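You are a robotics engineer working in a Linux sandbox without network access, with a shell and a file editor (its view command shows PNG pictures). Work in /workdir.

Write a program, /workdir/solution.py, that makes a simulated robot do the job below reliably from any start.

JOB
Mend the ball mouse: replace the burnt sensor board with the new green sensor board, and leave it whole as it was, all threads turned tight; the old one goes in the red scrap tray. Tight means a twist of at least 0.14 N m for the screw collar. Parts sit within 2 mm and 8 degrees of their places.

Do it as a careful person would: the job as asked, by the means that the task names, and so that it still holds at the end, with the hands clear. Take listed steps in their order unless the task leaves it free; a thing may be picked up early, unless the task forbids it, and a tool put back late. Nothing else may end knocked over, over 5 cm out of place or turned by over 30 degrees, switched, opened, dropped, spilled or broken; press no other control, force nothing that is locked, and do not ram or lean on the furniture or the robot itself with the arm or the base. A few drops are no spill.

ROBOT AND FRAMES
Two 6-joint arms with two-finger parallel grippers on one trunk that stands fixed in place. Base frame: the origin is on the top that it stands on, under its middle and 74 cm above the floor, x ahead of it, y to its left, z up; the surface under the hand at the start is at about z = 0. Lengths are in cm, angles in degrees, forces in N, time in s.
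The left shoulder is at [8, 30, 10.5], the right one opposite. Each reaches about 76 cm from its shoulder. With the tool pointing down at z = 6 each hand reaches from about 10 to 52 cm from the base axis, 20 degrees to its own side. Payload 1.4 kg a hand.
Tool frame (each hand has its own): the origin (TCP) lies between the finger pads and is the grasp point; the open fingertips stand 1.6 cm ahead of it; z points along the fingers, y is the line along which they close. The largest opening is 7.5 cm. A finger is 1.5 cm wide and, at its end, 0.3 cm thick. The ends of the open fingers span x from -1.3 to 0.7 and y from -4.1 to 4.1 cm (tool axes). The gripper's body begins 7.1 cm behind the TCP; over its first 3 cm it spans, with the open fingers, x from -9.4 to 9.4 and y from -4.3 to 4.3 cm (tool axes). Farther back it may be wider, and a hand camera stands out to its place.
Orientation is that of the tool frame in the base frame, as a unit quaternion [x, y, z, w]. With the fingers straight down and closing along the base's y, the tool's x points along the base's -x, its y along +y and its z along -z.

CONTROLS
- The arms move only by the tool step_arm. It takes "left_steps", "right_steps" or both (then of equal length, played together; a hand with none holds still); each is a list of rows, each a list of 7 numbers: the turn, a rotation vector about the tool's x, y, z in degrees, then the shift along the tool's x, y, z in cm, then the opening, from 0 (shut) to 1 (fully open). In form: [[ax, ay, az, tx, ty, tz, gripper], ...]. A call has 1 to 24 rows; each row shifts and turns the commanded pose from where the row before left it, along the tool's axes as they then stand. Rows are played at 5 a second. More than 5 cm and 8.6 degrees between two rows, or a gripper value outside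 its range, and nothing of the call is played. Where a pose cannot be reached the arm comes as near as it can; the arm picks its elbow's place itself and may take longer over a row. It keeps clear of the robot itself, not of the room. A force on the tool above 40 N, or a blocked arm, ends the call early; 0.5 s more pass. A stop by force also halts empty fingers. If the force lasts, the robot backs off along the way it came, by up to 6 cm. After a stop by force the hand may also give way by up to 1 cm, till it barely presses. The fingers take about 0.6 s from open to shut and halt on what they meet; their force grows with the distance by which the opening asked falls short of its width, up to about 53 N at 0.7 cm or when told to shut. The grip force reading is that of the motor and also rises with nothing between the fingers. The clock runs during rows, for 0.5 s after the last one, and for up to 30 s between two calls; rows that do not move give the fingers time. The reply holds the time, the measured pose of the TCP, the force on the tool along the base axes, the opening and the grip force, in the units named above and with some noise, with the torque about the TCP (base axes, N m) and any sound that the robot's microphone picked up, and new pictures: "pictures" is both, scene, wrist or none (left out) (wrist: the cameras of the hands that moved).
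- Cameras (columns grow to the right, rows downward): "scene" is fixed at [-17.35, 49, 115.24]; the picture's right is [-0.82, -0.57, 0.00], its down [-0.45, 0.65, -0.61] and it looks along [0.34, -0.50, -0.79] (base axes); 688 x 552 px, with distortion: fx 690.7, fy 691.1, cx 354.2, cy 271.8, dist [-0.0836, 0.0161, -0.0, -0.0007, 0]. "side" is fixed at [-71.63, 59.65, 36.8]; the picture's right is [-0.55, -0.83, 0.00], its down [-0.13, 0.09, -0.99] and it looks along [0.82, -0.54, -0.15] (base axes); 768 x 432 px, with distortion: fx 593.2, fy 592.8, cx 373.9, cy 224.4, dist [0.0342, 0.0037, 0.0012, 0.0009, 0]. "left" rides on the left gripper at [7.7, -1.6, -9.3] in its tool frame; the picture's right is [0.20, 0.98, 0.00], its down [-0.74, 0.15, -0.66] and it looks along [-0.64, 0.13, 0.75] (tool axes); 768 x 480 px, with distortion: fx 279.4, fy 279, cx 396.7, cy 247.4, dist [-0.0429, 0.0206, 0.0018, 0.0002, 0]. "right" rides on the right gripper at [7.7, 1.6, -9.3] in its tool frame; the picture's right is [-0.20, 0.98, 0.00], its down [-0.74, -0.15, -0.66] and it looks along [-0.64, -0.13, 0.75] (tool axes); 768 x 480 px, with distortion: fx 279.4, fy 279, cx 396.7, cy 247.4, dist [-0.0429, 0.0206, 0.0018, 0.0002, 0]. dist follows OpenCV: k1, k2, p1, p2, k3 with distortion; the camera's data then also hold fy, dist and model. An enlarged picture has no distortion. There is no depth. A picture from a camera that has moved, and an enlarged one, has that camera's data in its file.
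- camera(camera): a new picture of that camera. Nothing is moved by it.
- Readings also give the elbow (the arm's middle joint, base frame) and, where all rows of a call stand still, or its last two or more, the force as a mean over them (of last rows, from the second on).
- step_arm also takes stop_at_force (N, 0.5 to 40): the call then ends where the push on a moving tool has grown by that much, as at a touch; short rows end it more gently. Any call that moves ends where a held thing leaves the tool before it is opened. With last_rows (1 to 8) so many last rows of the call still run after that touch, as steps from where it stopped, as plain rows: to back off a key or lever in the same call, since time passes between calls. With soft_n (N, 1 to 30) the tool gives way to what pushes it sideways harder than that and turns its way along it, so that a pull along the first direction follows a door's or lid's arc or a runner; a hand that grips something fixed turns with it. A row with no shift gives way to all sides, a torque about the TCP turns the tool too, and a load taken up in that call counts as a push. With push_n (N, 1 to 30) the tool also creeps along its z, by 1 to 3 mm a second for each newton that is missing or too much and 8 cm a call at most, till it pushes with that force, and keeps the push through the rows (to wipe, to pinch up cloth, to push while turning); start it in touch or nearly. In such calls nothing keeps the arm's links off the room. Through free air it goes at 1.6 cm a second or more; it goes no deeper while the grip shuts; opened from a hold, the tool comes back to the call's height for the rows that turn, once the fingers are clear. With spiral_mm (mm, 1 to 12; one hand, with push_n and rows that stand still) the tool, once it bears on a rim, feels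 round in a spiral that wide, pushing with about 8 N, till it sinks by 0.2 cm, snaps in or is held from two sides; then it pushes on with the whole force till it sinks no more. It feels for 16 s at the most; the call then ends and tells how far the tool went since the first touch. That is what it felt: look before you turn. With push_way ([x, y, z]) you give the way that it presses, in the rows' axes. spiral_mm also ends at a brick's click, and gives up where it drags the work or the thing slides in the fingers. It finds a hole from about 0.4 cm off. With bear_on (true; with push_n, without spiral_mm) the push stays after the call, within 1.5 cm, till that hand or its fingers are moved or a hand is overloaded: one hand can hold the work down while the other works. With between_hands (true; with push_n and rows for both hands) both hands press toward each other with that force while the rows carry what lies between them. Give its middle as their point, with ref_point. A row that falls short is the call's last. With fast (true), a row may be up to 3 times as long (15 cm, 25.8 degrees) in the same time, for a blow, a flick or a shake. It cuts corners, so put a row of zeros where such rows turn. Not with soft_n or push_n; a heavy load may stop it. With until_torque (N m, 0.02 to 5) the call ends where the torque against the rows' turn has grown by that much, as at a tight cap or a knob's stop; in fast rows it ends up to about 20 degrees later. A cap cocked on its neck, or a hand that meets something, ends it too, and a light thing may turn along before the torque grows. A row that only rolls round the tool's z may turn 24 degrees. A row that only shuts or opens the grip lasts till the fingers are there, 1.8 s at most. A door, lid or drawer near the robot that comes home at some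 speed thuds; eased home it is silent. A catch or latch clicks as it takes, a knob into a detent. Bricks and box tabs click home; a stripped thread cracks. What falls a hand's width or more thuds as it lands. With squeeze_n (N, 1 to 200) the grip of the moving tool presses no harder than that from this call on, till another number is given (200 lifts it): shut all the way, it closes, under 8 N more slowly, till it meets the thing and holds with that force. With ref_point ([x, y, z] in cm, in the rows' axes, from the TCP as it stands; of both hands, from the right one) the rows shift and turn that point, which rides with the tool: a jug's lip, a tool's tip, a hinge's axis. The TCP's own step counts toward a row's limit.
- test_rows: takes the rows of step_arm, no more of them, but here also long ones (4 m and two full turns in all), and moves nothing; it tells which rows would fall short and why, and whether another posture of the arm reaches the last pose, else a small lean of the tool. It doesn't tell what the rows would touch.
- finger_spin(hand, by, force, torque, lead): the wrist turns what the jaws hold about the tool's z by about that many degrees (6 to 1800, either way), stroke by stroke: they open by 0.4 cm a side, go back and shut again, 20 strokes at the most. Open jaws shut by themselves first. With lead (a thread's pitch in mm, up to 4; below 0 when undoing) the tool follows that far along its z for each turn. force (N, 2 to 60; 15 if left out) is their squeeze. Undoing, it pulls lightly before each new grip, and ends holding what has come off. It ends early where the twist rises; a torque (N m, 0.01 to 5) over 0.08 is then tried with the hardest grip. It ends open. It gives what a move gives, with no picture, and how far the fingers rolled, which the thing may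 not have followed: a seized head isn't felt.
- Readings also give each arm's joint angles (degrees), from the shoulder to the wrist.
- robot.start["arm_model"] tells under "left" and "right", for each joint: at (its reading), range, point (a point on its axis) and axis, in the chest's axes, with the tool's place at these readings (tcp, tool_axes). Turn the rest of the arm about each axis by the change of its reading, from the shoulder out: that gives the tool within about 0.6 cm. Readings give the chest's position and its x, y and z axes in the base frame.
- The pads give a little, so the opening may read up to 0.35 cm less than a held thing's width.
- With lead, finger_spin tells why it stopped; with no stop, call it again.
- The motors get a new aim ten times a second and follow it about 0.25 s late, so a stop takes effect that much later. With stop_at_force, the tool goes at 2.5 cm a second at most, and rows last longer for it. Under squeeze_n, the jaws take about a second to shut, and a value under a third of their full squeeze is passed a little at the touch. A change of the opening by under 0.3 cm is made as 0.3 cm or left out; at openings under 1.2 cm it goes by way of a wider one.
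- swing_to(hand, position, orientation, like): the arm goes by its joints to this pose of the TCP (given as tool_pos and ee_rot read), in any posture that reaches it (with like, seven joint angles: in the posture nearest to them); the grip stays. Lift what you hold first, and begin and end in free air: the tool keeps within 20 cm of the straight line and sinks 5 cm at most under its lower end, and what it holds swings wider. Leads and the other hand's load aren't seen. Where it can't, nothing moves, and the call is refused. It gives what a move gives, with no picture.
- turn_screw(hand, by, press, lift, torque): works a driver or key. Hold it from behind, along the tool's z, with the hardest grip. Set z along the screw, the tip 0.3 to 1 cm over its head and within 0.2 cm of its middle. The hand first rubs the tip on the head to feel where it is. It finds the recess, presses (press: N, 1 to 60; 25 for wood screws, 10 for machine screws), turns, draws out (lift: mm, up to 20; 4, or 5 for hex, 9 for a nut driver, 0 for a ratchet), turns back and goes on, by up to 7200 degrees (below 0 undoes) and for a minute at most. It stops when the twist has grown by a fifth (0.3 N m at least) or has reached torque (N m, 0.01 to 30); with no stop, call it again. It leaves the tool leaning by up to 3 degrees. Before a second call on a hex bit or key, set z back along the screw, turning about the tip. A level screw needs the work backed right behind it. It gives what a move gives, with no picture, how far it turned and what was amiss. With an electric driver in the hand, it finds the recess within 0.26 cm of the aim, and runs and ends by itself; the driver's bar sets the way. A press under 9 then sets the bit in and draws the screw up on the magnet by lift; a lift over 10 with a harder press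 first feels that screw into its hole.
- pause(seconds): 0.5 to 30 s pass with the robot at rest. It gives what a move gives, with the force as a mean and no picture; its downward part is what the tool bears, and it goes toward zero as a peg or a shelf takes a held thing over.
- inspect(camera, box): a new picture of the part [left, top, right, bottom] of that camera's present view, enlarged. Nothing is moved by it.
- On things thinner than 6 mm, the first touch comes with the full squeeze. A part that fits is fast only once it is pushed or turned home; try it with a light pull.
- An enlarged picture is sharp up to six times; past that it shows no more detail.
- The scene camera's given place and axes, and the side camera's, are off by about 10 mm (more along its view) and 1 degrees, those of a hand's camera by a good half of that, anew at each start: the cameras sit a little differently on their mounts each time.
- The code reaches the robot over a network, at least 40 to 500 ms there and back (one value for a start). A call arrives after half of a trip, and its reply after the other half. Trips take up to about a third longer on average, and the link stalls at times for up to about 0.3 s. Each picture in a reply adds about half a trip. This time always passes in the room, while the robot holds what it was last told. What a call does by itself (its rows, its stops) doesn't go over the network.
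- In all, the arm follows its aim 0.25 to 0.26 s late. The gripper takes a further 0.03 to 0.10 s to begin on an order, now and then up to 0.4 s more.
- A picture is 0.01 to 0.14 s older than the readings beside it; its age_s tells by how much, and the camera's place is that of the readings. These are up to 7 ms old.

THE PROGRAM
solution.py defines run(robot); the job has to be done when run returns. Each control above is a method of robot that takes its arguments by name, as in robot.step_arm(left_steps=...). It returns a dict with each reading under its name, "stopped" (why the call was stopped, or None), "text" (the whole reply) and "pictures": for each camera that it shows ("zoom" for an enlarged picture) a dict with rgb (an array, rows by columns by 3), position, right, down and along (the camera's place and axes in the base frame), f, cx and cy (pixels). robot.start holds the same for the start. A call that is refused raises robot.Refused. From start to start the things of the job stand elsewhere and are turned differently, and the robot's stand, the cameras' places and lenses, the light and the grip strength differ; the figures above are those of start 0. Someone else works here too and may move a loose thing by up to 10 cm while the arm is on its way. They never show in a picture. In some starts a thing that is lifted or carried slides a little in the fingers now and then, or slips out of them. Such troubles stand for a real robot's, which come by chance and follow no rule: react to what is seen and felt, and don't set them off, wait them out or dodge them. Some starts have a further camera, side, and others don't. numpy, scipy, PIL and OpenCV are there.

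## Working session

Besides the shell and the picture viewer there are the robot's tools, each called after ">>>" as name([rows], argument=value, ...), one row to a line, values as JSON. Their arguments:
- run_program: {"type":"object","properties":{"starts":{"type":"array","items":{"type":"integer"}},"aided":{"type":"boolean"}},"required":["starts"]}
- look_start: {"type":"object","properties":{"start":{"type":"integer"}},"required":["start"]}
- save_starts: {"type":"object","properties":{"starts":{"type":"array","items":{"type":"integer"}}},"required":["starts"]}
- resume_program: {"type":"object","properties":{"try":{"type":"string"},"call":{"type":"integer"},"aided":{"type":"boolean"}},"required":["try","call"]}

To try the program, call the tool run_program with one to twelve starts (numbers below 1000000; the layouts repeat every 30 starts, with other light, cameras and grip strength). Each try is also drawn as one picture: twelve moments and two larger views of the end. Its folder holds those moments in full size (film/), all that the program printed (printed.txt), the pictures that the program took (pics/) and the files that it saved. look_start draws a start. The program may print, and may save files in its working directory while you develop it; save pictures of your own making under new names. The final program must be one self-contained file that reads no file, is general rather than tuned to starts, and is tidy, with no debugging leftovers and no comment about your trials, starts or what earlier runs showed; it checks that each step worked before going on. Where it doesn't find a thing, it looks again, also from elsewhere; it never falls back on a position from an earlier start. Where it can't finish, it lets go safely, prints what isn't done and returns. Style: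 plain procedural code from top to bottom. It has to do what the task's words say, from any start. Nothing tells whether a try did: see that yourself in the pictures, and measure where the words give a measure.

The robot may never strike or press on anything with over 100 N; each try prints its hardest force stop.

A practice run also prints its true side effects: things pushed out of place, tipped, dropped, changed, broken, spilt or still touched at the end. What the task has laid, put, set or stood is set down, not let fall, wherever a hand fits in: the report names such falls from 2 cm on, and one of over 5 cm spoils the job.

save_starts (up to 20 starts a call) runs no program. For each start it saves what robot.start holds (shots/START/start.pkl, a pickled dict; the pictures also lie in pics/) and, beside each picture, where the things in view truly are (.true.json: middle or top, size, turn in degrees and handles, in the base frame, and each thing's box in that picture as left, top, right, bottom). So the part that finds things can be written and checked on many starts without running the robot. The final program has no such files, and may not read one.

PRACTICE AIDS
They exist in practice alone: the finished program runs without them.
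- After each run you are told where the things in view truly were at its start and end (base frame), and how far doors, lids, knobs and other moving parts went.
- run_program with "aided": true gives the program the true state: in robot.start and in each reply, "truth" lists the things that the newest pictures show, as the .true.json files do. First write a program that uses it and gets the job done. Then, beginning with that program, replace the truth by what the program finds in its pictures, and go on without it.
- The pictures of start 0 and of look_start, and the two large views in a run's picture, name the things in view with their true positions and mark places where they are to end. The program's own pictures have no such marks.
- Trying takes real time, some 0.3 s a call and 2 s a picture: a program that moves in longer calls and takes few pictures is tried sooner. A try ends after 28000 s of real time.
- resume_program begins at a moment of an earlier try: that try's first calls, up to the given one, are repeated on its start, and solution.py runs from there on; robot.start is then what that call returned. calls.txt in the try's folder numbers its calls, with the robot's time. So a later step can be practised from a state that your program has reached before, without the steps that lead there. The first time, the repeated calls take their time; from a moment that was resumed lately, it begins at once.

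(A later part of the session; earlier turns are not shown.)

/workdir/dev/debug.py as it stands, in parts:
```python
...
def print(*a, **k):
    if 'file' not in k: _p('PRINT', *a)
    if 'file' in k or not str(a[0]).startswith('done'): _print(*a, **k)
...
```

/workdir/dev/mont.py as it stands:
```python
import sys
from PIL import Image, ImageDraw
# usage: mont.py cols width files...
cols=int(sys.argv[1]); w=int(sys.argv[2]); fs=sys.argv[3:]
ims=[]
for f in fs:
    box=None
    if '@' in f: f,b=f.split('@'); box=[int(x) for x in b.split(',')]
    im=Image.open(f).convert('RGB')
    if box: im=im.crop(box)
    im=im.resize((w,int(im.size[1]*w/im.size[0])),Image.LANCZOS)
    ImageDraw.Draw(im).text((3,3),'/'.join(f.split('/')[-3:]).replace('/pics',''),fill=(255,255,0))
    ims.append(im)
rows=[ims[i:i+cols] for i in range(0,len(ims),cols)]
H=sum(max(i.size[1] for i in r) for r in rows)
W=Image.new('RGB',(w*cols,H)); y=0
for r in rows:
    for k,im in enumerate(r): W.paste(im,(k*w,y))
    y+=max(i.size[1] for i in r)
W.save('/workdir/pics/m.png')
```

>>> run_program(starts=[61,62,63,65,66,68])

```text
start 61: the program ran to its end; ended at 507 s after 508 calls; force stops 0; side effects: none; picture: runs/024_start61/film.png
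truly, at the start (base frame, cm): green sensor board middle [32.6, 15.3, 1.6], turned -68.0 degrees; red ball middle [25.8, -4.0, 6.7], turned -90.0 degrees; screw collar middle [25.8, -4.0, 4.6], turned -90.0 degrees; red scrap tray top [23.2, -20.2, 0.4], turned -112.0 degrees; sensor rest middle [32.6, 15.3, 0.6], turned -68.0 degrees; scrap tray middle [23.2, -20.2, 1.4], turned -112.0 degrees; ball ring middle [23.8, 15.0, 0.3], turned -90.0 degrees; volume knob middle [28.8, 49.5, 0.8], turned -90.0 degrees; thumb nut middle [35.8, 53.5, 0.6], turned -90.0 degrees; mouse base middle [25.8, -4.0, 1.9], turned -90.0 degrees; leaflet middle [54.6, -1.4, 13.3], turned -80.0 degrees
truly, at the end (base frame, cm): green sensor board middle [32.6, 15.3, 1.6], turned -68.0 degrees; yellow lens middle [36.7, -15.0, 0.5], turned 118.0 degrees; bearing cup middle [24.5, 28.3, 1.9], turned 153.0 degrees; red ball middle [23.8, 15.0, 1.8], turned 3.0 degrees; screw collar middle [14.8, 8.4, 3.0], turned 73.0 degrees; burnt sensor board middle [24.4, -11.7, 0.4], turned -63.0 degrees; red scrap tray top [23.2, -20.2, 0.4], turned -112.0 degrees; scrap tray middle [23.2, -20.2, 1.4], turned -112.0 degrees; volume knob middle [28.8, 49.5, 0.8], turned -90.0 degrees; ball ring middle [23.8, 15.0, 0.3], turned -90.0 degrees; sensor rest middle [32.6, 15.3, 0.6], turned -68.0 degrees; thumb nut middle [35.8, 53.5, 0.6], turned -90.0 degrees; mouse base middle [25.8, -4.0, 1.9], turned -89.0 degrees; black ball seat middle [21.3, -74.0, 1.1], turned -94.0 degrees; leaflet middle [54.6, -1.4, 13.3], turned -80.0 degrees; switch plate middle [35.3, 73.5, 1.4], turned -90.0 degrees
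once more: the lens slipped out
once more: the lens slipped out
once more: the burnt board slipped out
once more: the burnt board was not where it was expected
once more: the burnt board was not where it was expected
once more: the burnt board was not where it was expected
once more: the burnt board was not where it was expected
once more: the burnt board was not where it was expected
once more: the burnt board was not where it was expected
once more: the burnt board was not where it was expected
stopped: a step failed again and again; not done: put the burnt board in the tray, fit the green board, fit the lens, fit the cup, put the ball back, screw the collar tight
real time 615 cpu 102

start 62: the program ran to its end; ended at 1020 s after 1335 calls; force stops 0; side effects: none; picture: runs/024_start62/film.png
truly, at the start (base frame, cm): green sensor board middle [33.2, 23.8, 1.6], turned -102.0 degrees; red ball middle [25.8, 6.0, 6.7], turned -90.0 degrees; screw collar middle [25.8, 6.0, 4.6], turned -90.0 degrees; red scrap tray top [26.4, -19.9, 0.4], turned -118.0 degrees; sensor rest middle [33.2, 23.8, 0.6], turned -102.0 degrees; scrap tray middle [26.4, -19.9, 1.4], turned -118.0 degrees; ball ring middle [23.8, 25.0, 0.3], turned -90.0 degrees; leaflet middle [54.9, 12.6, 13.3], turned -90.0 degrees; mouse base middle [25.8, 6.0, 1.9], turned -90.0 degrees; volume knob middle [28.8, 59.5, 0.8], turned -90.0 degrees; thumb nut middle [35.8, 63.5, 0.6], turned -90.0 degrees
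truly, at the end (base frame, cm): green sensor board middle [25.8, 6.0, 3.7], turned -90.0 degrees; yellow lens middle [18.8, -7.4, 0.5], turned 150.0 degrees; bearing cup middle [22.1, 43.1, 1.9], turned 32.0 degrees; red ball middle [23.8, 25.0, 1.8], turned 90.0 degrees; screw collar middle [31.0, 35.2, 3.0], turned 120.0 degrees; burnt sensor board middle [26.4, -20.2, 0.8], turned -118.0 degrees; red scrap tray top [26.4, -19.9, 0.4], turned -118.0 degrees; ball ring middle [23.8, 25.0, 0.3], turned -90.0 degrees; sensor rest middle [33.2, 23.7, 0.6], turned -102.0 degrees; scrap tray middle [26.4, -19.9, 1.4], turned -118.0 degrees; volume knob middle [28.8, 59.5, 0.8], turned -90.0 degrees; mouse base middle [25.8, 6.0, 1.9], turned -90.0 degrees; black ball seat middle [21.3, -64.0, 1.1], turned -94.0 degrees; thumb nut middle [35.8, 63.5, 0.6], turned -90.0 degrees; leaflet middle [54.9, 12.6, 13.3], turned -90.0 degrees
once more: the cup slipped out
once more: the cup was not where it was expected
once more: the cup was not where it was expected
once more: the cup was not where it was expected
once more: the cup was not where it was expected
once more: the burnt board slipped out
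once more: the lens slipped out
once more: the lens slipped out
once more: the lens does not go in
once more: the lens does not go in
once more: the lens does not go in
once more: the lens does not go in
once more: the lens does not go in
once more: the lens does not go in
stopped: a step failed again and again; not done: fit the lens, fit the cup, put the ball back, screw the collar tight
real time 1548 cpu 181

start 63: the program ran to its end; ended at 675 s after 450 calls; force stops 0; side effects: none; picture: runs/024_start63/film.png
truly, at the start (base frame, cm): green sensor board middle [37.2, 30.7, 1.6], turned -101.0 degrees; red ball middle [30.8, 6.0, 6.7], turned -90.0 degrees; screw collar middle [30.8, 6.0, 4.6], turned -90.0 degrees; sensor rest middle [37.2, 30.7, 0.6], turned -101.0 degrees; ball ring middle [28.8, 25.0, 0.3], turned -90.0 degrees; scrap tray middle [31.9, -10.5, 1.4], turned -58.0 degrees; mouse base middle [30.8, 6.0, 1.9], turned -90.0 degrees; leaflet middle [58.0, 4.2, 13.3], turned -86.0 degrees; volume knob middle [33.8, 59.5, 0.8], turned -90.0 degrees; thumb nut middle [40.8, 63.5, 0.6], turned -90.0 degrees; screw vial middle [16.8, -64.0, 2.0], turned -84.0 degrees
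truly, at the end (base frame, cm): green sensor board middle [37.2, 30.7, 1.6], turned -101.0 degrees; yellow lens middle [25.7, 13.9, 1.0], turned 45.0 degrees; bearing cup middle [18.0, 6.8, 1.9], turned -87.0 degrees; red ball middle [28.8, 25.0, 1.8], turned -62.0 degrees; screw collar middle [15.3, -0.8, 3.0], turned 158.0 degrees; burnt sensor board middle [30.7, 5.9, 3.7], turned -88.0 degrees; red scrap tray top [31.9, -10.5, 0.4], turned -58.0 degrees; ball ring middle [28.8, 25.0, 0.3], turned -90.0 degrees; sensor rest middle [37.2, 30.7, 0.6], turned -101.0 degrees; scrap tray middle [31.9, -10.5, 1.4], turned -58.0 degrees; mouse base middle [30.7, 5.9, 1.9], turned -89.0 degrees; volume knob middle [33.8, 59.5, 0.8], turned -90.0 degrees; black ball seat middle [26.3, -64.0, 1.1], turned -94.0 degrees; screw vial middle [16.8, -64.0, 2.0], turned -84.0 degrees; thumb nut middle [40.8, 63.5, 0.6], turned -90.0 degrees; leaflet middle [58.0, 4.2, 13.3], turned -86.0 degrees
once more: the cup slipped out
once more: the cup was not where it was expected
once more: the lens slipped out
once more: the lens was not where it was expected
once more: the lens was not where it was expected
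once more: the lens was not where it was expected
once more: the lens was not where it was expected
once more: the lens was not where it was expected
stopped: the lens is not to be found; not done: take the lens off, put the burnt board in the tray, fit the green board, fit the lens, fit the cup, put the ball back, screw the collar tight
real time 797 cpu 191

start 65: the program ran to its end; ended at 1575 s after 838 calls; force stops 0; side effects: none; picture: runs/024_start65/film.png
truly, at the start (base frame, cm): green sensor board middle [36.7, 11.1, 1.6], turned -98.0 degrees; red ball middle [30.8, -4.0, 6.7], turned -90.0 degrees; screw collar middle [30.8, -4.0, 4.6], turned -90.0 degrees; red scrap tray top [39.2, -23.2, 0.4], turned -64.0 degrees; scrap tray middle [39.2, -23.2, 1.4], turned -64.0 degrees; ball ring middle [28.8, 15.0, 0.3], turned -90.0 degrees; sensor rest middle [36.7, 11.1, 0.6], turned -98.0 degrees; volume knob middle [33.8, 49.5, 0.8], turned -90.0 degrees; thumb nut middle [40.8, 53.5, 0.6], turned -90.0 degrees; mouse base middle [30.8, -4.0, 1.9], turned -90.0 degrees; leaflet middle [58.2, -0.5, 13.3], turned -88.0 degrees; switch plate middle [40.3, 73.5, 1.4], turned -90.0 degrees
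truly, at the end (base frame, cm): green sensor board middle [40.0, -4.4, 0.4], turned -67.0 degrees; yellow lens middle [23.3, -21.5, 0.5], turned -120.0 degrees; bearing cup middle [16.2, 2.4, 1.9], turned -108.0 degrees; red ball middle [28.8, 15.0, 1.8], turned 118.0 degrees; screw collar middle [16.9, -13.4, 3.0], turned -55.0 degrees; burnt sensor board middle [27.1, -7.2, 2.0], turned -88.0 degrees; red scrap tray top [39.2, -23.2, 0.4], turned -64.0 degrees; scrap tray middle [39.2, -23.2, 1.4], turned -64.0 degrees; ball ring middle [28.8, 15.0, 0.3], turned -90.0 degrees; volume knob middle [33.8, 49.5, 0.8], turned -90.0 degrees; sensor rest middle [36.7, 11.1, 0.6], turned -98.0 degrees; thumb nut middle [40.8, 53.5, 0.6], turned -90.0 degrees; mouse base middle [31.1, -4.2, 1.9], turned -87.0 degrees; black ball seat middle [26.3, -74.0, 1.1], turned -94.0 degrees
once more: the cup slipped out
once more: the lens was not where it was expected
once more: the lens slipped out
once more: the lens was not where it was expected
once more: the burnt board was not where it was expected
once more: the burnt board slipped out
once more: the green board was not where it was expected
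once more: the green board slipped out
once more: the green board was not where it was expected
once more: the green board was not where it was expected
once more: the green board was not where it was expected
once more: the green board was not where it was expected
once more: the green board was not where it was expected
once more: the green board was not where it was expected
stopped: a step failed again and again; not done: fit the green board, fit the lens, fit the cup, put the ball back, screw the collar tight
real time 1914 cpu 657

start 66: the program ran to its end; ended at 536 s after 486 calls; force stops 0; side effects: none; picture: runs/024_start66/film.png
truly, at the start (base frame, cm): green sensor board middle [38.6, 23.3, 1.6], turned -96.0 degrees; red ball middle [25.8, 6.0, 6.7], turned -90.0 degrees; screw collar middle [25.8, 6.0, 4.6], turned -90.0 degrees; red scrap tray top [29.9, -16.3, 0.4], turned -58.0 degrees; sensor rest middle [38.6, 23.3, 0.6], turned -96.0 degrees; ball ring middle [23.8, 25.0, 0.3], turned -90.0 degrees; scrap tray middle [29.9, -16.3, 1.4], turned -58.0 degrees; leaflet middle [56.3, 7.1, 13.3], turned -96.0 degrees; mouse base middle [25.8, 6.0, 1.9], turned -90.0 degrees; volume knob middle [28.8, 59.5, 0.8], turned -90.0 degrees; thumb nut middle [35.8, 63.5, 0.6], turned -90.0 degrees; black ball seat middle [21.3, -64.0, 1.1], turned -94.0 degrees
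truly, at the end (base frame, cm): green sensor board middle [25.8, 6.0, 3.7], turned -90.0 degrees; yellow lens middle [32.6, 18.0, 1.0], turned -76.0 degrees; bearing cup middle [14.4, -4.5, 1.9], turned -110.0 degrees; red ball middle [23.8, 25.0, 1.8], turned 89.0 degrees; screw collar middle [24.7, 32.8, 3.0], turned 128.0 degrees; burnt sensor board middle [29.7, -16.4, 0.8], turned 122.0 degrees; red scrap tray top [29.9, -16.3, 0.4], turned -58.0 degrees; ball ring middle [23.8, 25.0, 0.3], turned -90.0 degrees; scrap tray middle [29.9, -16.3, 1.4], turned -58.0 degrees; sensor rest middle [38.6, 23.3, 0.6], turned -96.0 degrees; volume knob middle [28.8, 59.5, 0.8], turned -90.0 degrees; mouse base middle [25.8, 6.0, 1.9], turned -90.0 degrees; black ball seat middle [21.3, -64.0, 1.1], turned -94.0 degrees; thumb nut middle [35.8, 63.5, 0.6], turned -90.0 degrees; screw vial middle [11.8, -64.0, 2.0], turned -84.0 degrees; leaflet middle [56.3, 7.1, 13.3], turned -96.0 degrees
once more: the cup slipped out
once more: the lens slipped out
once more: the burnt board slipped out
once more: the green board slipped out
once more: the green board slipped out
once more: the lens was not where it was expected
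stopped: the lens is out of reach; not done: fit the lens, fit the cup, put the ball back, screw the collar tight
real time 601 cpu 71

start 68: the program ran to its end; ended at 1453 s after 1761 calls; force stops 0; side effects: none; picture: runs/024_start68/film.png
truly, at the start (base frame, cm): green sensor board middle [39.8, 17.3, 1.6], turned -75.0 degrees; red ball middle [30.8, 1.0, 6.7], turned -90.0 degrees; screw collar middle [30.8, 1.0, 4.6], turned -90.0 degrees; red scrap tray top [40.1, -18.9, 0.4], turned -59.0 degrees; scrap tray middle [40.1, -18.9, 1.4], turned -59.0 degrees; sensor rest middle [39.8, 17.3, 0.6], turned -75.0 degrees; ball ring middle [28.8, 20.0, 0.3], turned -90.0 degrees; leaflet middle [56.4, 11.1, 13.3], turned -88.0 degrees; volume knob middle [33.8, 54.5, 0.8], turned -90.0 degrees; thumb nut middle [40.8, 58.5, 0.6], turned -90.0 degrees; mouse base middle [30.8, 1.0, 1.9], turned -90.0 degrees; black ball seat middle [26.3, -69.0, 1.1], turned -94.0 degrees
truly, at the end (base frame, cm): green sensor board middle [30.5, 0.8, 3.7], turned -87.0 degrees; bearing cup middle [19.4, -10.9, 1.9], turned -73.0 degrees; red ball middle [28.8, 20.0, 1.8], turned 60.0 degrees; screw collar middle [18.9, 13.4, 3.0], turned 97.0 degrees; burnt sensor board middle [40.2, -18.7, 0.8], turned 92.0 degrees; red scrap tray top [40.1, -18.9, 0.4], turned -59.0 degrees; ball ring middle [28.8, 20.0, 0.3], turned -90.0 degrees; scrap tray middle [40.1, -18.9, 1.4], turned -59.0 degrees; sensor rest middle [39.8, 17.3, 0.6], turned -75.0 degrees; volume knob middle [33.8, 54.5, 0.8], turned -90.0 degrees; thumb nut middle [40.8, 58.5, 0.6], turned -90.0 degrees; mouse base middle [30.5, 0.8, 1.9], turned -87.0 degrees; leaflet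 middle [56.7, 11.0, 13.3], turned -89.0 degrees; black ball seat middle [26.3, -69.0, 1.1], turned -94.0 degrees
once more: the cup slipped out
once more: the burnt board slipped out
once more: the burnt board was not where it was expected
once more: the burnt board was not where it was expected
once more: the burnt board was not where it was expected
once more: the cup does not go in
once more: the cup does not go in
once more: the cup does not go in
once more: the cup does not go in
once more: the cup does not go in
once more: the cup does not go in
once more: the cup does not go in
once more: the cup does not go in
stopped: a step failed again and again; not done: fit the cup, put the ball back, screw the collar tight
real time 2315 cpu 304
```

```bash
cd /workdir; cat > dev/after.sh <<'E'
#!/bin/bash
# after.sh run pattern nth count
n=$(grep -n "$2" runs/$1/dbg.txt | sed -n "${3}p" | cut -d: -f1); sed -n "$n,$((n+$4))p" runs/$1/dbg.txt | grep -v TEXT | cut -c1-140
E
chmod +x dev/after.sh; dev/after.sh 024_start61 'DROPPING burnt' 1 24; echo; dev/after.sh 024_start62 'DROPPING cup' 1 22
```

```text
[359 342s] DROPPING burnt board row 3 of 8 near 8.9
[362 346s] PRINT once more: the burnt board slipped out
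[363 347s] let go [ 24.53 -11.85  11.21] yaw -67.4 lean 0.3
[366 348s] sight right burnt board 2.5 True q 0.74 [25.09 -4.53  4.82] yaw -57.7 lean 4.7
[366 348s] SEARCHED burnt board [25.09 -4.53  4.82] yaw -57.7 lean 4.7 True
[366 348s] GRASP burnt board tray right tilt 0 yaw -58
[368 360s] travel right [25.24 -5.05 10.38] goal [25.23 -5.06 10.27]
[369 360s] sight right mouse 2.5 True q 1.00 [25.12 -2.93 -0.04] yaw -87.1 lean 0.2
[370 360s] sight right burnt board 0.4 False q 0.06 
[372 362s] sight right mouse 0.6 True q 0.99 [25.07 -2.88 -0.02] yaw -87.0 lean 0.2
[373 362s] sight right burnt board 0.4 False q 0.13 
[379 366s] sight right mouse 0.4 True q 0.99 [25.06 -2.88 -0.  ] yaw -87.1 lean 0.1
[380 366s] sight right burnt board 0.4 False q 0.24 
[382 368s] sight right mouse 0.4 True q 1.00 [25.07 -2.9   0.  ] yaw -87.1 lean 0.1
[383 368s] sight right burnt board 0.4 False q 0.23 
[384 370s] shut 0.0 0.1 F [ 2.1  2.6 -0.2]
[388 372s] sight right burnt board 2.5 True q 0.76 [25.01 -2.45  4.28] yaw 2.3 lean 4.4
[388 372s] SEARCHED burnt board [25.01 -2.45  4.28] yaw 2.3 lean 4.4 True
[388 372s] PRINT once more: the burnt board was not where it was expected
[388 372s] GRASP burnt board tray right tilt 0 yaw 2
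[390 382s] travel right [24.95 -1.97  9.98] goal [24.91 -2.08  9.74]
[391 382s] sight right mouse 2.5 True q 1.00 [25.08 -2.88 -0.02] yaw -87.0 lean 0.0
[392 382s] sight right burnt board 0.4 False q 0.28 
[394 384s] sight right mouse 0.6 True q 1.00 [25.08 -2.89 -0.  ] yaw -87.2 lean 0.1
[395 384s] sight right burnt board 0.4 False q 0.17 

[218 225s] DROPPING cup row 1 of 20 near 5.1
[221 231s] PRINT once more: the cup slipped out
[222 232s] let go [27.44  9.56 11.94] yaw 93.1 lean 0.1
[225 234s] sight left cup 2.5 True q 0.77 [24.9   5.8  -0.72] yaw 180.0 lean 1.5
[225 234s] SEARCHED cup [24.9   5.8  -0.72] yaw 180.0 lean 1.5 False
[225 234s] GRASP cup table left tilt 0 yaw -30
[227 241s] travel left [25.03  5.81  9.36] goal [24.83  5.6   7.58]
[228 241s] sight left cup 2.5 False q 0.55 
[229 241s] sight left cup 4.0 True q 0.57 [24.47  5.78 -0.97] yaw 180.0 lean 0.5
[231 244s] sight left cup 0.6 False q 0.44 
[232 244s] sight left cup 2.1 False q 0.38 
[235 246s] sight left cup 2.5 True q 0.60 [24.43  5.85 -0.84] yaw 180.0 lean 0.8
[235 246s] SEARCHED cup [24.43  5.85 -0.84] yaw 180.0 lean 0.8 False
[235 246s] PRINT once more: the cup was not where it was expected
[235 246s] GRASP cup table left tilt 0 yaw -0
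[237 252s] travel left [24.18  5.44  8.52] goal [24.48  5.74  7.46]
[238 252s] sight left cup 2.5 True q 0.55 [24.47  5.7  -0.96] yaw 180.0 lean 0.5
[241 255s] sight left cup 0.6 False q 0.37 
[242 255s] sight left cup 2.1 False q 0.47 
[245 257s] sight left cup 2.5 False q 0.43 
[246 257s] sight left cup 2.5 True q 0.61 [24.47  5.72 -0.88] yaw 180.0 lean 0.5
[246 257s] SEARCHED cup [24.47  5.72 -0.88] yaw 180.0 lean 0.5 False
[246 257s] PRINT once more: the cup was not where it was expected
```

```bash
cd /workdir; cat > dev/bestf.sh <<'E'
#!/bin/bash
# best overlay of each given call: bestf.sh run:call ...
for a in "$@"; do ls runs/${a%%:*}/f$(printf %04d ${a##*:})_* | tail -1; done
E
chmod +x dev/bestf.sh; python dev/mont.py 3 500 $(dev/bestf.sh 024_start61:366 024_start61:388 024_start62:225 024_start62:235 024_start62:228 024_start62:246);  dev/after.sh 024_start62 'DROPPING lens' 2 50 | grep -v 'mouse 0.4'; echo; dev/after.sh 024_start63 'DROPPING lens' 1 16
```

```text
[556 544s] DROPPING lens row 6 of 8 near 1.7
[559 549s] PRINT once more: the lens slipped out
[560 550s] let go [24.41  3.59 10.25] yaw 85.6 lean 0.7
[563 551s] sight left lens 2.5 True q 0.69 [ 7.25 -6.16 -0.29] yaw 54.4 lean 8.5
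[563 551s] SEARCHED lens [ 7.25 -6.16 -0.29] yaw 54.4 lean 8.5 False
[563 551s] GRASP lens mouse right tilt 0 yaw 54
[566 563s] travel right [ 7.07 -6.76  9.32] goal [ 6.8  -6.76  5.33]
[567 563s] sight right lens 2.5 True q 0.77 [ 9.5  -5.76  0.17] yaw 54.0 lean 6.0
[569 565s] sight right lens 0.6 True q 0.68 [ 9.49 -5.81  0.17] yaw 52.9 lean 2.4
[574 569s] sight right lens 0.4 False q 0.54 
[575 569s] sight right lens 1.9 True q 0.66 [ 9.68 -5.7  -0.43] yaw 53.4 lean 3.4
[582 574s] sight right lens 0.4 True q 0.71 [ 9.4  -5.87  0.1 ] yaw 53.3 lean 0.6
[589 579s] sight right lens 0.4 False q 0.51 
[590 579s] sight right lens 1.9 True q 0.71 [ 9.46 -5.87  0.1 ] yaw 53.1 lean 1.9
[597 584s] sight right lens 0.4 True q 0.59 [ 9.43 -5.88  0.18] yaw 52.9 lean 1.6
[598 586s] shut 1.88 17.2 F [-0.3 -1.2  0.7]
[599 586s] held lens True q 0.62 [-0.05  0.05  1.68] up [-4.24 -1.48] gap 1.88
[601 588s] held lens True q 0.67 [-0.18 -0.01  1.81] up [ 0.23 -0.49] gap 1.88
[602 591s] travel right [24.66  5.45  8.22] goal [24.72  5.48  7.94]
[603 591s] sight right mouse 2.5 True q 0.98 [27.2   5.38 -0.  ] yaw 88.3 lean 0.1
[605 593s] sight right mouse 0.6 True q 1.00 [27.22  5.49 -0.01] yaw 88.7 lean 0.0
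[606 593s] held lens True q 0.66 [-0.1   0.02  1.71] up [-1.6  -0.71] gap 1.88
[609 595s] held lens True q 0.68 [-0.06  0.04  1.67] up [-2.65 -1.34] gap 1.88
[610 595s]   offset [-0.06 -0.08  1.3 ] F [ 0.2  0.1 -1. ]
[611 597s]   offset [ 0.15 -0.08  1.07] F [0.4 0.3 0.2]
[612 597s]   offset [ 0.07 -0.11  1.09] F [0.4 0.3 0.2]
[613 598s]   offset [-0.04  0.    1.02] F [0.9 1.  0.7]
[614 598s]   offset [-0.12 -0.14  1.  ] F [0.9 1.  0.7]
[616 599s]   offset [ 0.03 -0.06  1.14] F [-1.6 -2.5 -0.7]
[617 600s]   offset [ 0.11 -0.06  0.86] F [-0.2  0.2  0.1]
[618 600s]   offset [ 0.07 -0.13  0.85] F [-0.2  0.2  0.1]
[620 601s]   offset [-0.05 -0.07  0.86] F [ 0.1  0.5 -0.8]
[622 602s]   offset [0.11 0.06 0.98] F [-2.  -2.  -1.4]
[624 603s]   offset [0.06 0.14 0.81] F [1.2 2.1 1.6]
[626 604s]   offset [0.01 0.16 0.82] F [ 0.6 -0.9 -0.8]
[628 605s]   offset [-0.06  0.05  0.9 ] F [-0.6 -1.1 -1. ]
[629 606s]   offset [0.12 0.15 0.8 ] F [-3.1 -4.6 -1.2]
[630 606s]   offset [-0.02 -0.07  0.82] F [-3.1 -4.6 -1.2]
[632 607s]   offset [-0.04 -0.07  0.84] F [2.5 5.4 1.6]

[277 330s] DROPPING lens row 4 of 9 near 8.5
[280 335s] PRINT once more: the lens slipped out
[281 336s] let go [25.79 12.31 11.79] yaw -122.4 lean 0.5
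[284 338s] sight left lens 2.5 False q 0.46 
[285 347s] travel left [19.94 22.11 16.09] goal [20. 22. 16.]
[287 347s] sight left lens 2.5 False q 0.49 
[288 354s] travel left [19.94  5.17 15.96] goal [20.  5. 16.]
[290 354s] sight left lens 2.5 False q 0.42 
[291 361s] travel left [27.86 17.71 15.97] goal [28. 18. 16.]
[293 361s] sight left lens 2.5 True q 0.71 [30.66  8.81  5.86] yaw 161.7 lean 15.0
[293 361s] SEARCHED lens [30.66  8.81  5.86] yaw 161.7 lean 15.0 False
[293 361s] GRASP lens table left tilt 0 yaw -18
[295 367s] travel left [29.73  7.91 11.25] goal [29.63  7.84 11.35]
[296 367s] sight left lens 2.5 False q 0.32 
[297 367s] sight left lens 4.0 False q 0.34 
[300 371s] sight left lens 2.5 False q 0.38 
[301 378s] travel left [20.25 21.85 15.9 ] goal [20. 22. 16.]
```

View /workdir/pics/m.png

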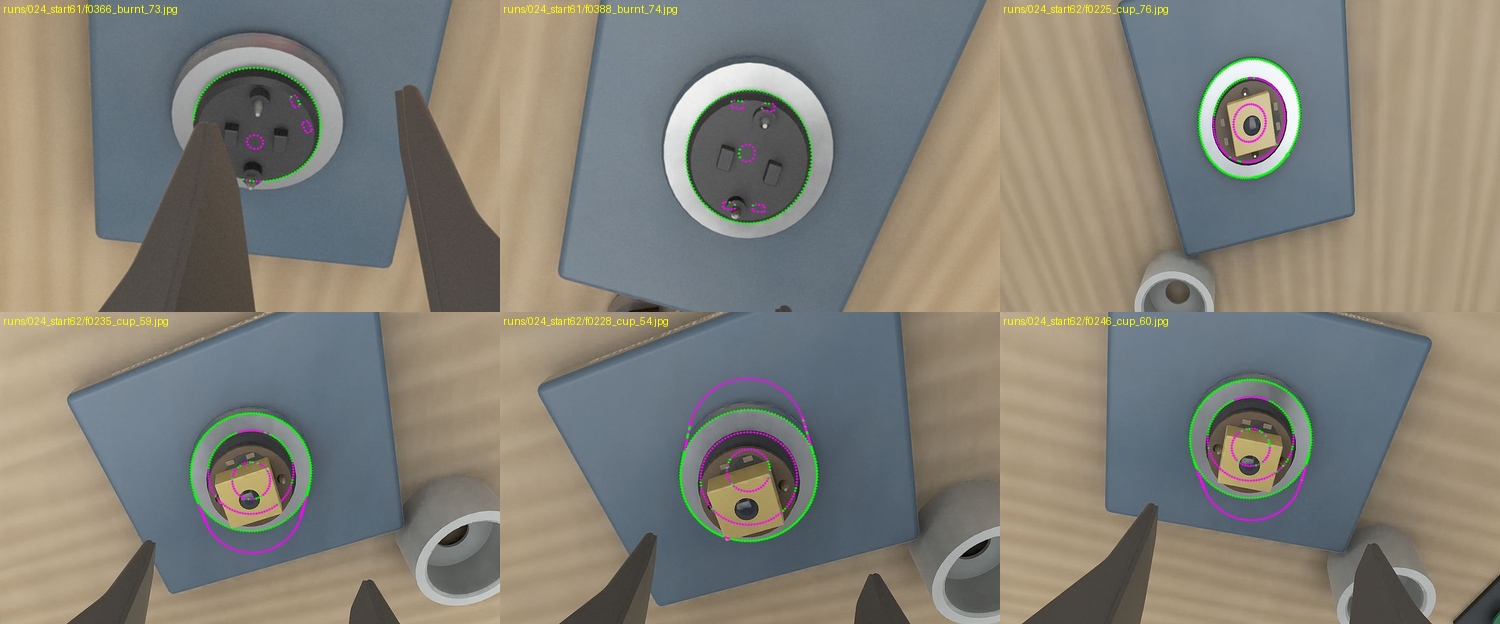

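```bash
cd /workdir; grep -E 'DROPP|SEARCHED|PRINT|DONE|let go|shut' runs/024_start65/dbg.txt | sed -n '14,70p' | cut -c1-130; echo; grep -E 'DROPP|SEARCHED|PRINT|DONE|let go|shut' runs/024_start68/dbg.txt | sed -n '20,62p' | cut -c1-130
```

```text
[204 264s] shut 4.75 17.6 F [-0.5 -1.7  0. ]
[215 272s] DROPPING cup row 1 of 24 near 2.2
[218 278s] PRINT once more: the cup slipped out
[219 279s] let go [29.02 -2.73 10.87] yaw -71.3 lean 0.2
[222 281s] SEARCHED cup [31.18 -3.48  3.52] yaw 4.1 lean 33.1 True
[236 303s] shut 4.64 21.4 F [-1.2  0.8 -0.3]
[260 325s] let go [15.98  2.84 -0.05] yaw -30.0 lean 0.2
[262 327s] DONE cup table
[262 327s] PRINT done: take the cup off
[303 372s] shut 2.54 19.9 F [12.9 -0.2 15.7]
[327 419s] SEARCHED lens [29.58 -6.23  1.96] yaw -81.8 lean 12.1 False
[327 419s] PRINT once more: the lens was not where it was expected
[343 440s] shut 1.86 17.3 F [ 0.7  0.2 -0.7]
[347 443s] DROPPING lens row 2 of 21 near 6.9
[350 448s] PRINT once more: the lens slipped out
[351 449s] let go [26.95 -9.47  9.96] yaw -106.5 lean 11.9
[373 491s] SEARCHED lens [24.77 -8.64  0.03] yaw 175.0 lean 0.2 False
[409 558s] SEARCHED lens [15.73 -8.04 -0.17] yaw 175.9 lean 0.1 False
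[409 558s] PRINT once more: the lens was not where it was expected
[420 575s] shut 1.86 20.9 F [-1.  -0.7 -0.2]
[437 594s] let go [ 24.   -20.99   0.18] yaw -119.8 lean 0.1
[439 595s] DONE lens table
[439 595s] PRINT done: take the lens off
[464 621s] shut 0.0 0.1 F [ 0.8  1.1 -0.6]
[468 624s] SEARCHED burnt board [27.91 -5.77  1.77] yaw -84.3 lean 12.6 False
[468 624s] PRINT once more: the burnt board was not where it was expected
[483 642s] shut 1.13 16.9 F [ 0.1 -0.7  0.7]
[487 645s] DROPPING burnt board row 1 of 25 near 4.9
[490 650s] PRINT once more: the burnt board slipped out
[491 651s] let go [27.88 -7.58  9.73] yaw -102.3 lean 13.0
[496 652s] SEARCHED burnt board [37.31 11.83  1.49] yaw -98.6 lean 1.1 False
[520 686s] shut 1.11 22.6 F [4.3 7.  1.5]
[540 709s] let go [ 39.6  -23.12   0.28] yaw -154.6 lean 1.1
[543 710s] DONE burnt board tray
[543 710s] PRINT done: put the burnt board in the tray
[558 739s] SEARCHED green board [ 41.26 -22.99   0.4 ] yaw -151.3 lean 0.6 False
[558 739s] PRINT once more: the green board was not where it was expected
[575 763s] shut 1.13 16.4 F [-1.2  0.6  0.1]
[579 767s] DROPPING green board row 7 of 10 near 4.7
[582 773s] PRINT once more: the green board slipped out
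[583 774s] let go [34.08 -7.43  9.98] yaw -100.2 lean 0.9
[615 879s] SEARCHED green board [39.26 -3.38  1.83] yaw -109.1 lean 1.6 False
[652 1002s] SEARCHED green board [41.08 -3.94  0.35] yaw -139.3 lean 0.9 False
[652 1002s] PRINT once more: the green board was not where it was expected
[689 1118s] SEARCHED green board [42.78 -4.65 -1.2 ] yaw -139.4 lean 2.8 False
[689 1118s] PRINT once more: the green board was not where it was expected
[726 1232s] SEARCHED green board [39.17 -3.31  1.9 ] yaw -148.9 lean 1.5 False
[726 1232s] PRINT once more: the green board was not where it was expected
[763 1346s] SEARCHED green board [39.24 -3.38  1.87] yaw -149.7 lean 1.5 False
[763 1346s] PRINT once more: the green board was not where it was expected
[800 1460s] SEARCHED green board [41.01 -3.93  0.34] yaw -139.8 lean 0.7 False
[800 1460s] PRINT once more: the green board was not where it was expected
[837 1568s] SEARCHED green board [39.22 -3.32  1.86] yaw -147.7 lean 1.6 False
[837 1568s] PRINT once more: the green board was not where it was expected
[837 1568s] PRINT stopped: a step failed again and again; not done: fit the green board, fit the lens, fit the cup, put the ball b
[838 1575s] PRINT real time 1914 cpu 657

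[217 231s] PRINT done: take the cup off
[233 252s] shut 1.86 16.5 F [-0.6  0.8  0.8]
[258 272s] let go [ 25.04 -14.02  -0.12] yaw 150.2 lean 0.2
[260 273s] DONE lens table
[260 273s] PRINT done: take the lens off
[283 292s] shut 1.1 18.2 F [-0.5 -0.3  0.2]
[292 297s] DROPPING burnt board row 4 of 25 near 5.0
[295 302s] PRINT once more: the burnt board slipped out
[296 303s] let go [30.95 -3.81 10.  ] yaw 55.8 lean 0.1
[299 304s] SEARCHED burnt board [30.9  -2.42  1.82] yaw 58.5 lean 44.4 False
[307 318s] SEARCHED burnt board [45.97 28.82 -0.55] yaw -2.8 lean 6.6 False
[307 318s] PRINT once more: the burnt board was not where it was expected
[321 351s] SEARCHED burnt board [ 37.9  -11.35   1.35] yaw 32.5 lean 29.0 False
[321 351s] PRINT once more: the burnt board was not where it was expected
[329 373s] SEARCHED burnt board [30.7  -2.2   1.66] yaw 64.7 lean 11.6 False
[329 373s] PRINT once more: the burnt board was not where it was expected
[353 395s] shut 1.1 17.5 F [-0.5 -0.4 -0.5]
[372 414s] let go [ 39.31 -18.59   0.02] yaw -89.7 lean 0.9
[375 415s] DONE burnt board tray
[375 415s] PRINT done: put the burnt board in the tray
[386 430s] shut 1.14 20.5 F [-0.1  1.1  0.6]
[416 451s] let go [30.51  0.49  3.28] yaw 92.8 lean 0.3
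[419 452s] DONE green board mouse
[419 452s] PRINT done: fit the green board
[429 469s] shut 1.86 16.9 F [ 0.1 -0.2  0.1]
[453 485s] let go [29.36  1.17  3.46] yaw 92.0 lean 0.4
[456 486s] DONE lens mouse
[456 486s] PRINT done: fit the lens
[469 502s] shut 4.67 17.0 F [-1.2 -0.3 -0.1]
[632 625s] PRINT once more: the cup does not go in
[794 748s] PRINT once more: the cup does not go in
[951 863s] PRINT once more: the cup does not go in
[1114 981s] PRINT once more: the cup does not go in
[1269 1092s] PRINT once more: the cup does not go in
[1426 1204s] PRINT once more: the cup does not go in
[1583 1318s] PRINT once more: the cup does not go in
[1740 1430s] PRINT once more: the cup does not go in
[1740 1430s] PRINT stopped: a step failed again and again; not done: fit the cup, put the ball back, screw the collar tight
[1757 1448s] let go [ 18.08 -10.87   0.16] yaw 179.9 lean 0.2
[1761 1453s] PRINT real time 2315 cpu 304
```

```bash
cd /workdir; awk -F'[][ ]' '$2>=440 && $2<=530' runs/024_start68/dbg.txt | grep -vE 'mouse 0.4|TEXT' | awk 'NR%2==1 || !/offset/' | cut -c1-120 | head -50; python dev/mont.py 3 500 $(dev/bestf.sh 024_start68:456 024_start68:419) $(ls runs/024_start68/f05[0-9][0-9]_mouse* | sed -n '5p') $(ls runs/024_start68/f05[0-9][0-9]_cup* | sed -n '1p') $(dev/bestf.sh 024_start68:299 024_start62:599)
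```

```text
[440 476s]   offset [-0.05  0.05  1.25] F [-1.7 -2.4 -0.3]
[442 478s]   offset [ 0.09 -0.    1.11] F [0.8 0.6 0.2]
[444 479s]   offset [0.   0.03 0.9 ] F [-0.2  0.9  0.6]
[446 480s]   offset [-0.01  0.01  0.37] F [-4.3 -6.1 -1.9]
[448 481s]   offset [0.06 0.08 0.07] F [-0.4 -1.2  0.7]
[450 482s]   offset [0.05 0.08 0.03] F [-0.1  1.6  2.7]
[451 482s] held lens True q 0.96 [0.19 0.01 1.78] up [-0.03 -0.77] gap 1.86
[451 482s]   offset [0.06 0.08 0.01] F [-0.1  1.6  2.7]
[453 485s] let go [29.36  1.17  3.46] yaw 92.0 lean 0.4
[455 486s] sight right mouse 0.6 True q 0.99 [29.43  1.09  0.01] yaw 92.1 lean 0.1
[456 486s] sight right lens 0.8 True q 1.00 [0.07 0.09 3.49] yaw -0.1 lean 0.6 in mouse
[456 486s] DONE lens mouse
[456 486s] PRINT done: fit the lens
[456 486s] GRASP cup mouse right tilt 0 yaw -30
[459 493s] travel right [18.6  -4.61  9.07] goal [18.39 -4.79  8.38]
[460 493s] sight right cup 2.5 True q 0.70 [17.24 -4.06  0.19] yaw 180.0 lean 0.5
[463 496s] sight right cup 0.6 True q 0.73 [17.06 -4.03  0.22] yaw 180.0 lean 0.6
[468 500s] sight right cup 0.4 True q 0.69 [17.03 -4.06  0.22] yaw -180.0 lean 0.6
[469 502s] shut 4.67 17.0 F [-1.2 -0.3 -0.1]
[470 502s] held cup True q 0.62 [-0.01 -0.01  3.26] up [0.2  0.08] gap 4.67
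[472 504s] held cup True q 0.63 [-0.01 -0.01  3.26] up [0.18 0.12] gap 4.67
[474 511s] travel right [29.49  1.21 10.15] goal [29.44  1.08  9.84]
[475 511s] sight right mouse 2.5 True q 0.99 [29.36  1.18 -0.  ] yaw 92.1 lean 0.2
[477 513s] sight right mouse 0.6 True q 0.97 [29.38  1.17  0.01] yaw 92.0 lean 0.1
[478 513s] held cup True q 0.65 [-0.   -0.01  3.26] up [0.12 0.12] gap 4.67
[482 517s] held cup True q 0.67 [-0.01 -0.01  3.26] up [0.12 0.11] gap 4.67
[484 520s]   offset [ 0.01 -0.02  1.85] F [1.1 1.4 7.5]
[486 521s]   offset [ 0.06 -0.07  1.83] F [2.2 3.4 8.4]
[488 521s] held cup True q 0.66 [-0.01 -0.01  3.26] up [0.12 0.12] gap 4.67
[495 528s]   offset [-0.11  0.26  2.16] F [0.3 1.5 0. ]
[497 529s]   offset [-0.05  0.05  1.91] F [4.  5.9 2.4]
[499 530s]   offset [-0.04  0.05  1.9 ] F [-1.9 -4.5  0.8]
[500 530s] held cup True q 0.66 [-0.01 -0.01  3.26] up [0.12 0.1 ] gap 4.67
[500 530s]   offset [-0.04  0.05  1.91] F [-1.9 -4.5  0.8]
[506 536s]   offset [-0.01  0.01  1.9 ] F [1.6 3.  2.1]
[508 537s]   offset [ 0.   -0.03  1.88] F [2.9 3.3 5.5]
[510 537s] held cup True q 0.66 [-0.01 -0.01  3.26] up [0.13 0.12] gap 4.67
[513 540s]   offset [0.07 0.14 2.33] F [-0.5 -1.8 -0.7]
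[515 541s]   offset [0.07 0.09 1.91] F [1.5 3.3 3.1]
[517 542s]   offset [0.05 0.08 1.9 ] F [0.3 1.2 4.6]
[518 542s] held cup True q 0.66 [-0.01 -0.01  3.26] up [0.14 0.13] gap 4.67
[518 542s]   offset [0.05 0.08 1.91] F [0.3 1.2 4.6]
[526 550s]   offset [-0.05 -0.    1.92] F [1.5 3.  2.4]
[528 551s]   offset [-0.13 -0.05  1.86] F [-3.2 -4.9  1.2]
[530 551s] held cup True q 0.65 [-0.01 -0.01  3.26] up [0.14 0.12] gap 4.67
```

View /workdir/pics/m.png

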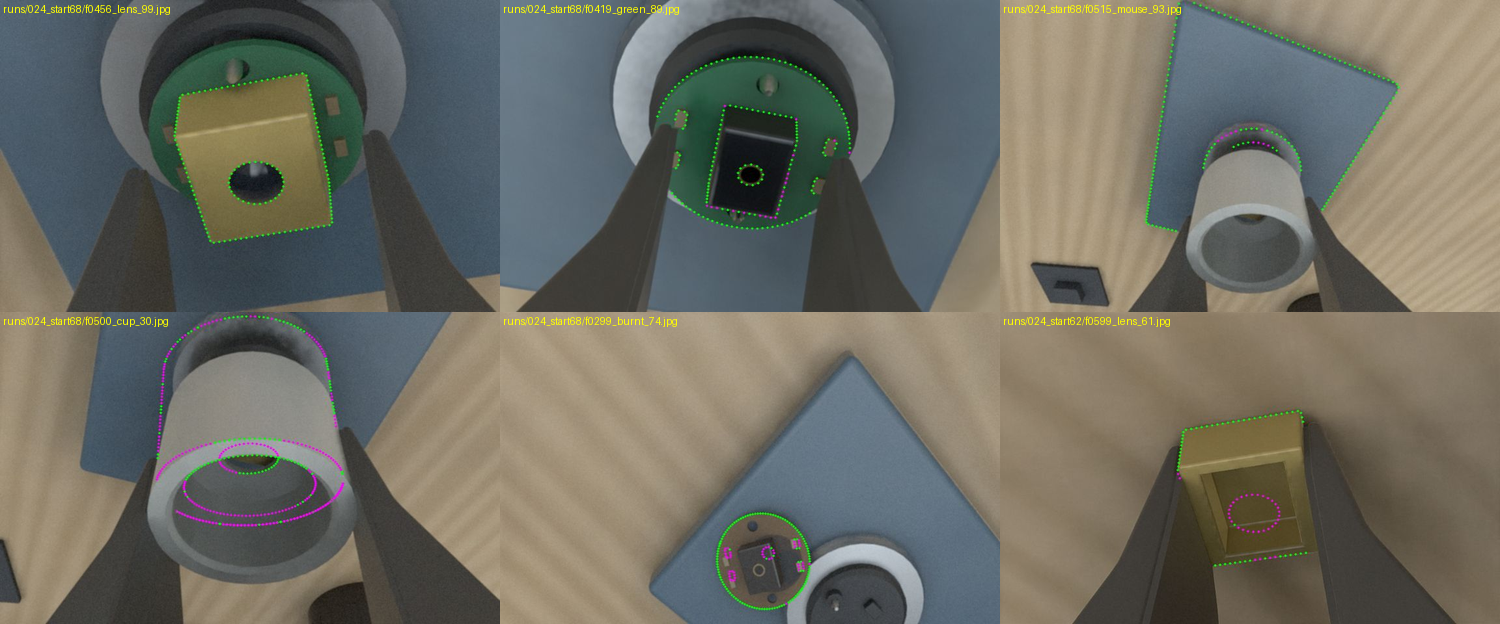

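```bash
cd /workdir; python - <<'E'
import glob,re,numpy as np,collections
np.set_printoptions(precision=2,suppress=True)
G=collections.defaultdict(list)
for f in sorted(glob.glob('runs/02[0-2]_*/dbg.txt')):
    if '021_start57' in f or '022_start71' in f: continue
    for l in open(f):
        m=re.match(r'\[(\d+) .*sight (\w+) ([a-z ]+) ([\d.]+) (True|False) q ([\d.]+)(.*)',l)
        if m and m[3] not in('mouse',) and not ('start67' in f and int(m[1])>364): G[(m[3],'far' if float(m[4])>2 else 'near','stack' if 'in mouse' in m[7] else 'free' if m[5]=='True' else 'FAIL')].append(float(m[6]))
        m=re.match(r'\[(\d+) .*held ([a-z ]+) (True|False) q ([\d.]+)',l)
        if m: G[(m[2],'held','')].append(float(m[4]))
for k,v in sorted(G.items()): print(k,len(v),np.percentile(v,[0,5,25,50]))
E
```

```text
('ball', 'far', 'free') 31 [0.92 0.93 0.97 0.99]
('ball', 'held', '') 190 [0.62 0.7  0.77 0.82]
('ball', 'near', 'free') 107 [0.75 0.82 0.92 0.97]
('ball', 'near', 'stack') 31 [0.81 0.82 0.89 0.93]
('burnt board', 'far', 'free') 2 [0.99 0.99 0.99 0.99]
('burnt board', 'held', '') 98 [0.94 0.96 0.98 0.99]
('burnt board', 'near', 'free') 34 [0.94 0.96 0.98 0.99]
('burnt board', 'near', 'stack') 120 [0.94 0.95 0.97 0.98]
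('collar', 'far', 'free') 31 [0.89 0.9  0.94 0.96]
('collar', 'held', '') 251 [0.75 0.79 0.83 0.87]
('collar', 'near', 'free') 96 [0.79 0.81 0.87 0.91]
('collar', 'near', 'stack') 621 [0.73 0.78 0.81 0.84]
('cup', 'far', 'free') 31 [0.93 0.94 0.95 0.97]
('cup', 'held', '') 251 [0.75 0.84 0.9  0.93]
('cup', 'near', 'free') 95 [0.85 0.88 0.93 0.95]
('cup', 'near', 'stack') 135 [0.58 0.82 0.89 0.92]
('green board', 'far', 'FAIL') 5 [0.02 0.02 0.02 0.08]
('green board', 'far', 'free') 64 [0.75 0.79 0.81 0.84]
('green board', 'held', '') 158 [0.8  0.87 0.9  0.91]
('green board', 'near', 'free') 120 [0.67 0.79 0.84 0.86]
('green board', 'near', 'stack') 31 [0.82 0.88 0.89 0.9 ]
('lens', 'far', 'free') 31 [0.87 0.9  0.92 0.95]
('lens', 'held', '') 253 [0.86 0.94 0.97 0.99]
('lens', 'near', 'free') 117 [0.7  0.77 0.87 0.92]
('lens', 'near', 'stack') 159 [0.84 0.89 0.94 0.98]
('ring', 'far', 'FAIL') 41 [0.13 0.15 0.24 0.3 ]
('ring', 'far', 'free') 65 [0.66 0.96 0.97 0.99]
('ring', 'near', 'free') 64 [0.78 0.83 0.92 0.97]
('tray', 'far', 'free') 64 [0.64 0.76 0.88 0.91]
('tray', 'near', 'free') 64 [0.68 0.77 0.82 0.86]
```

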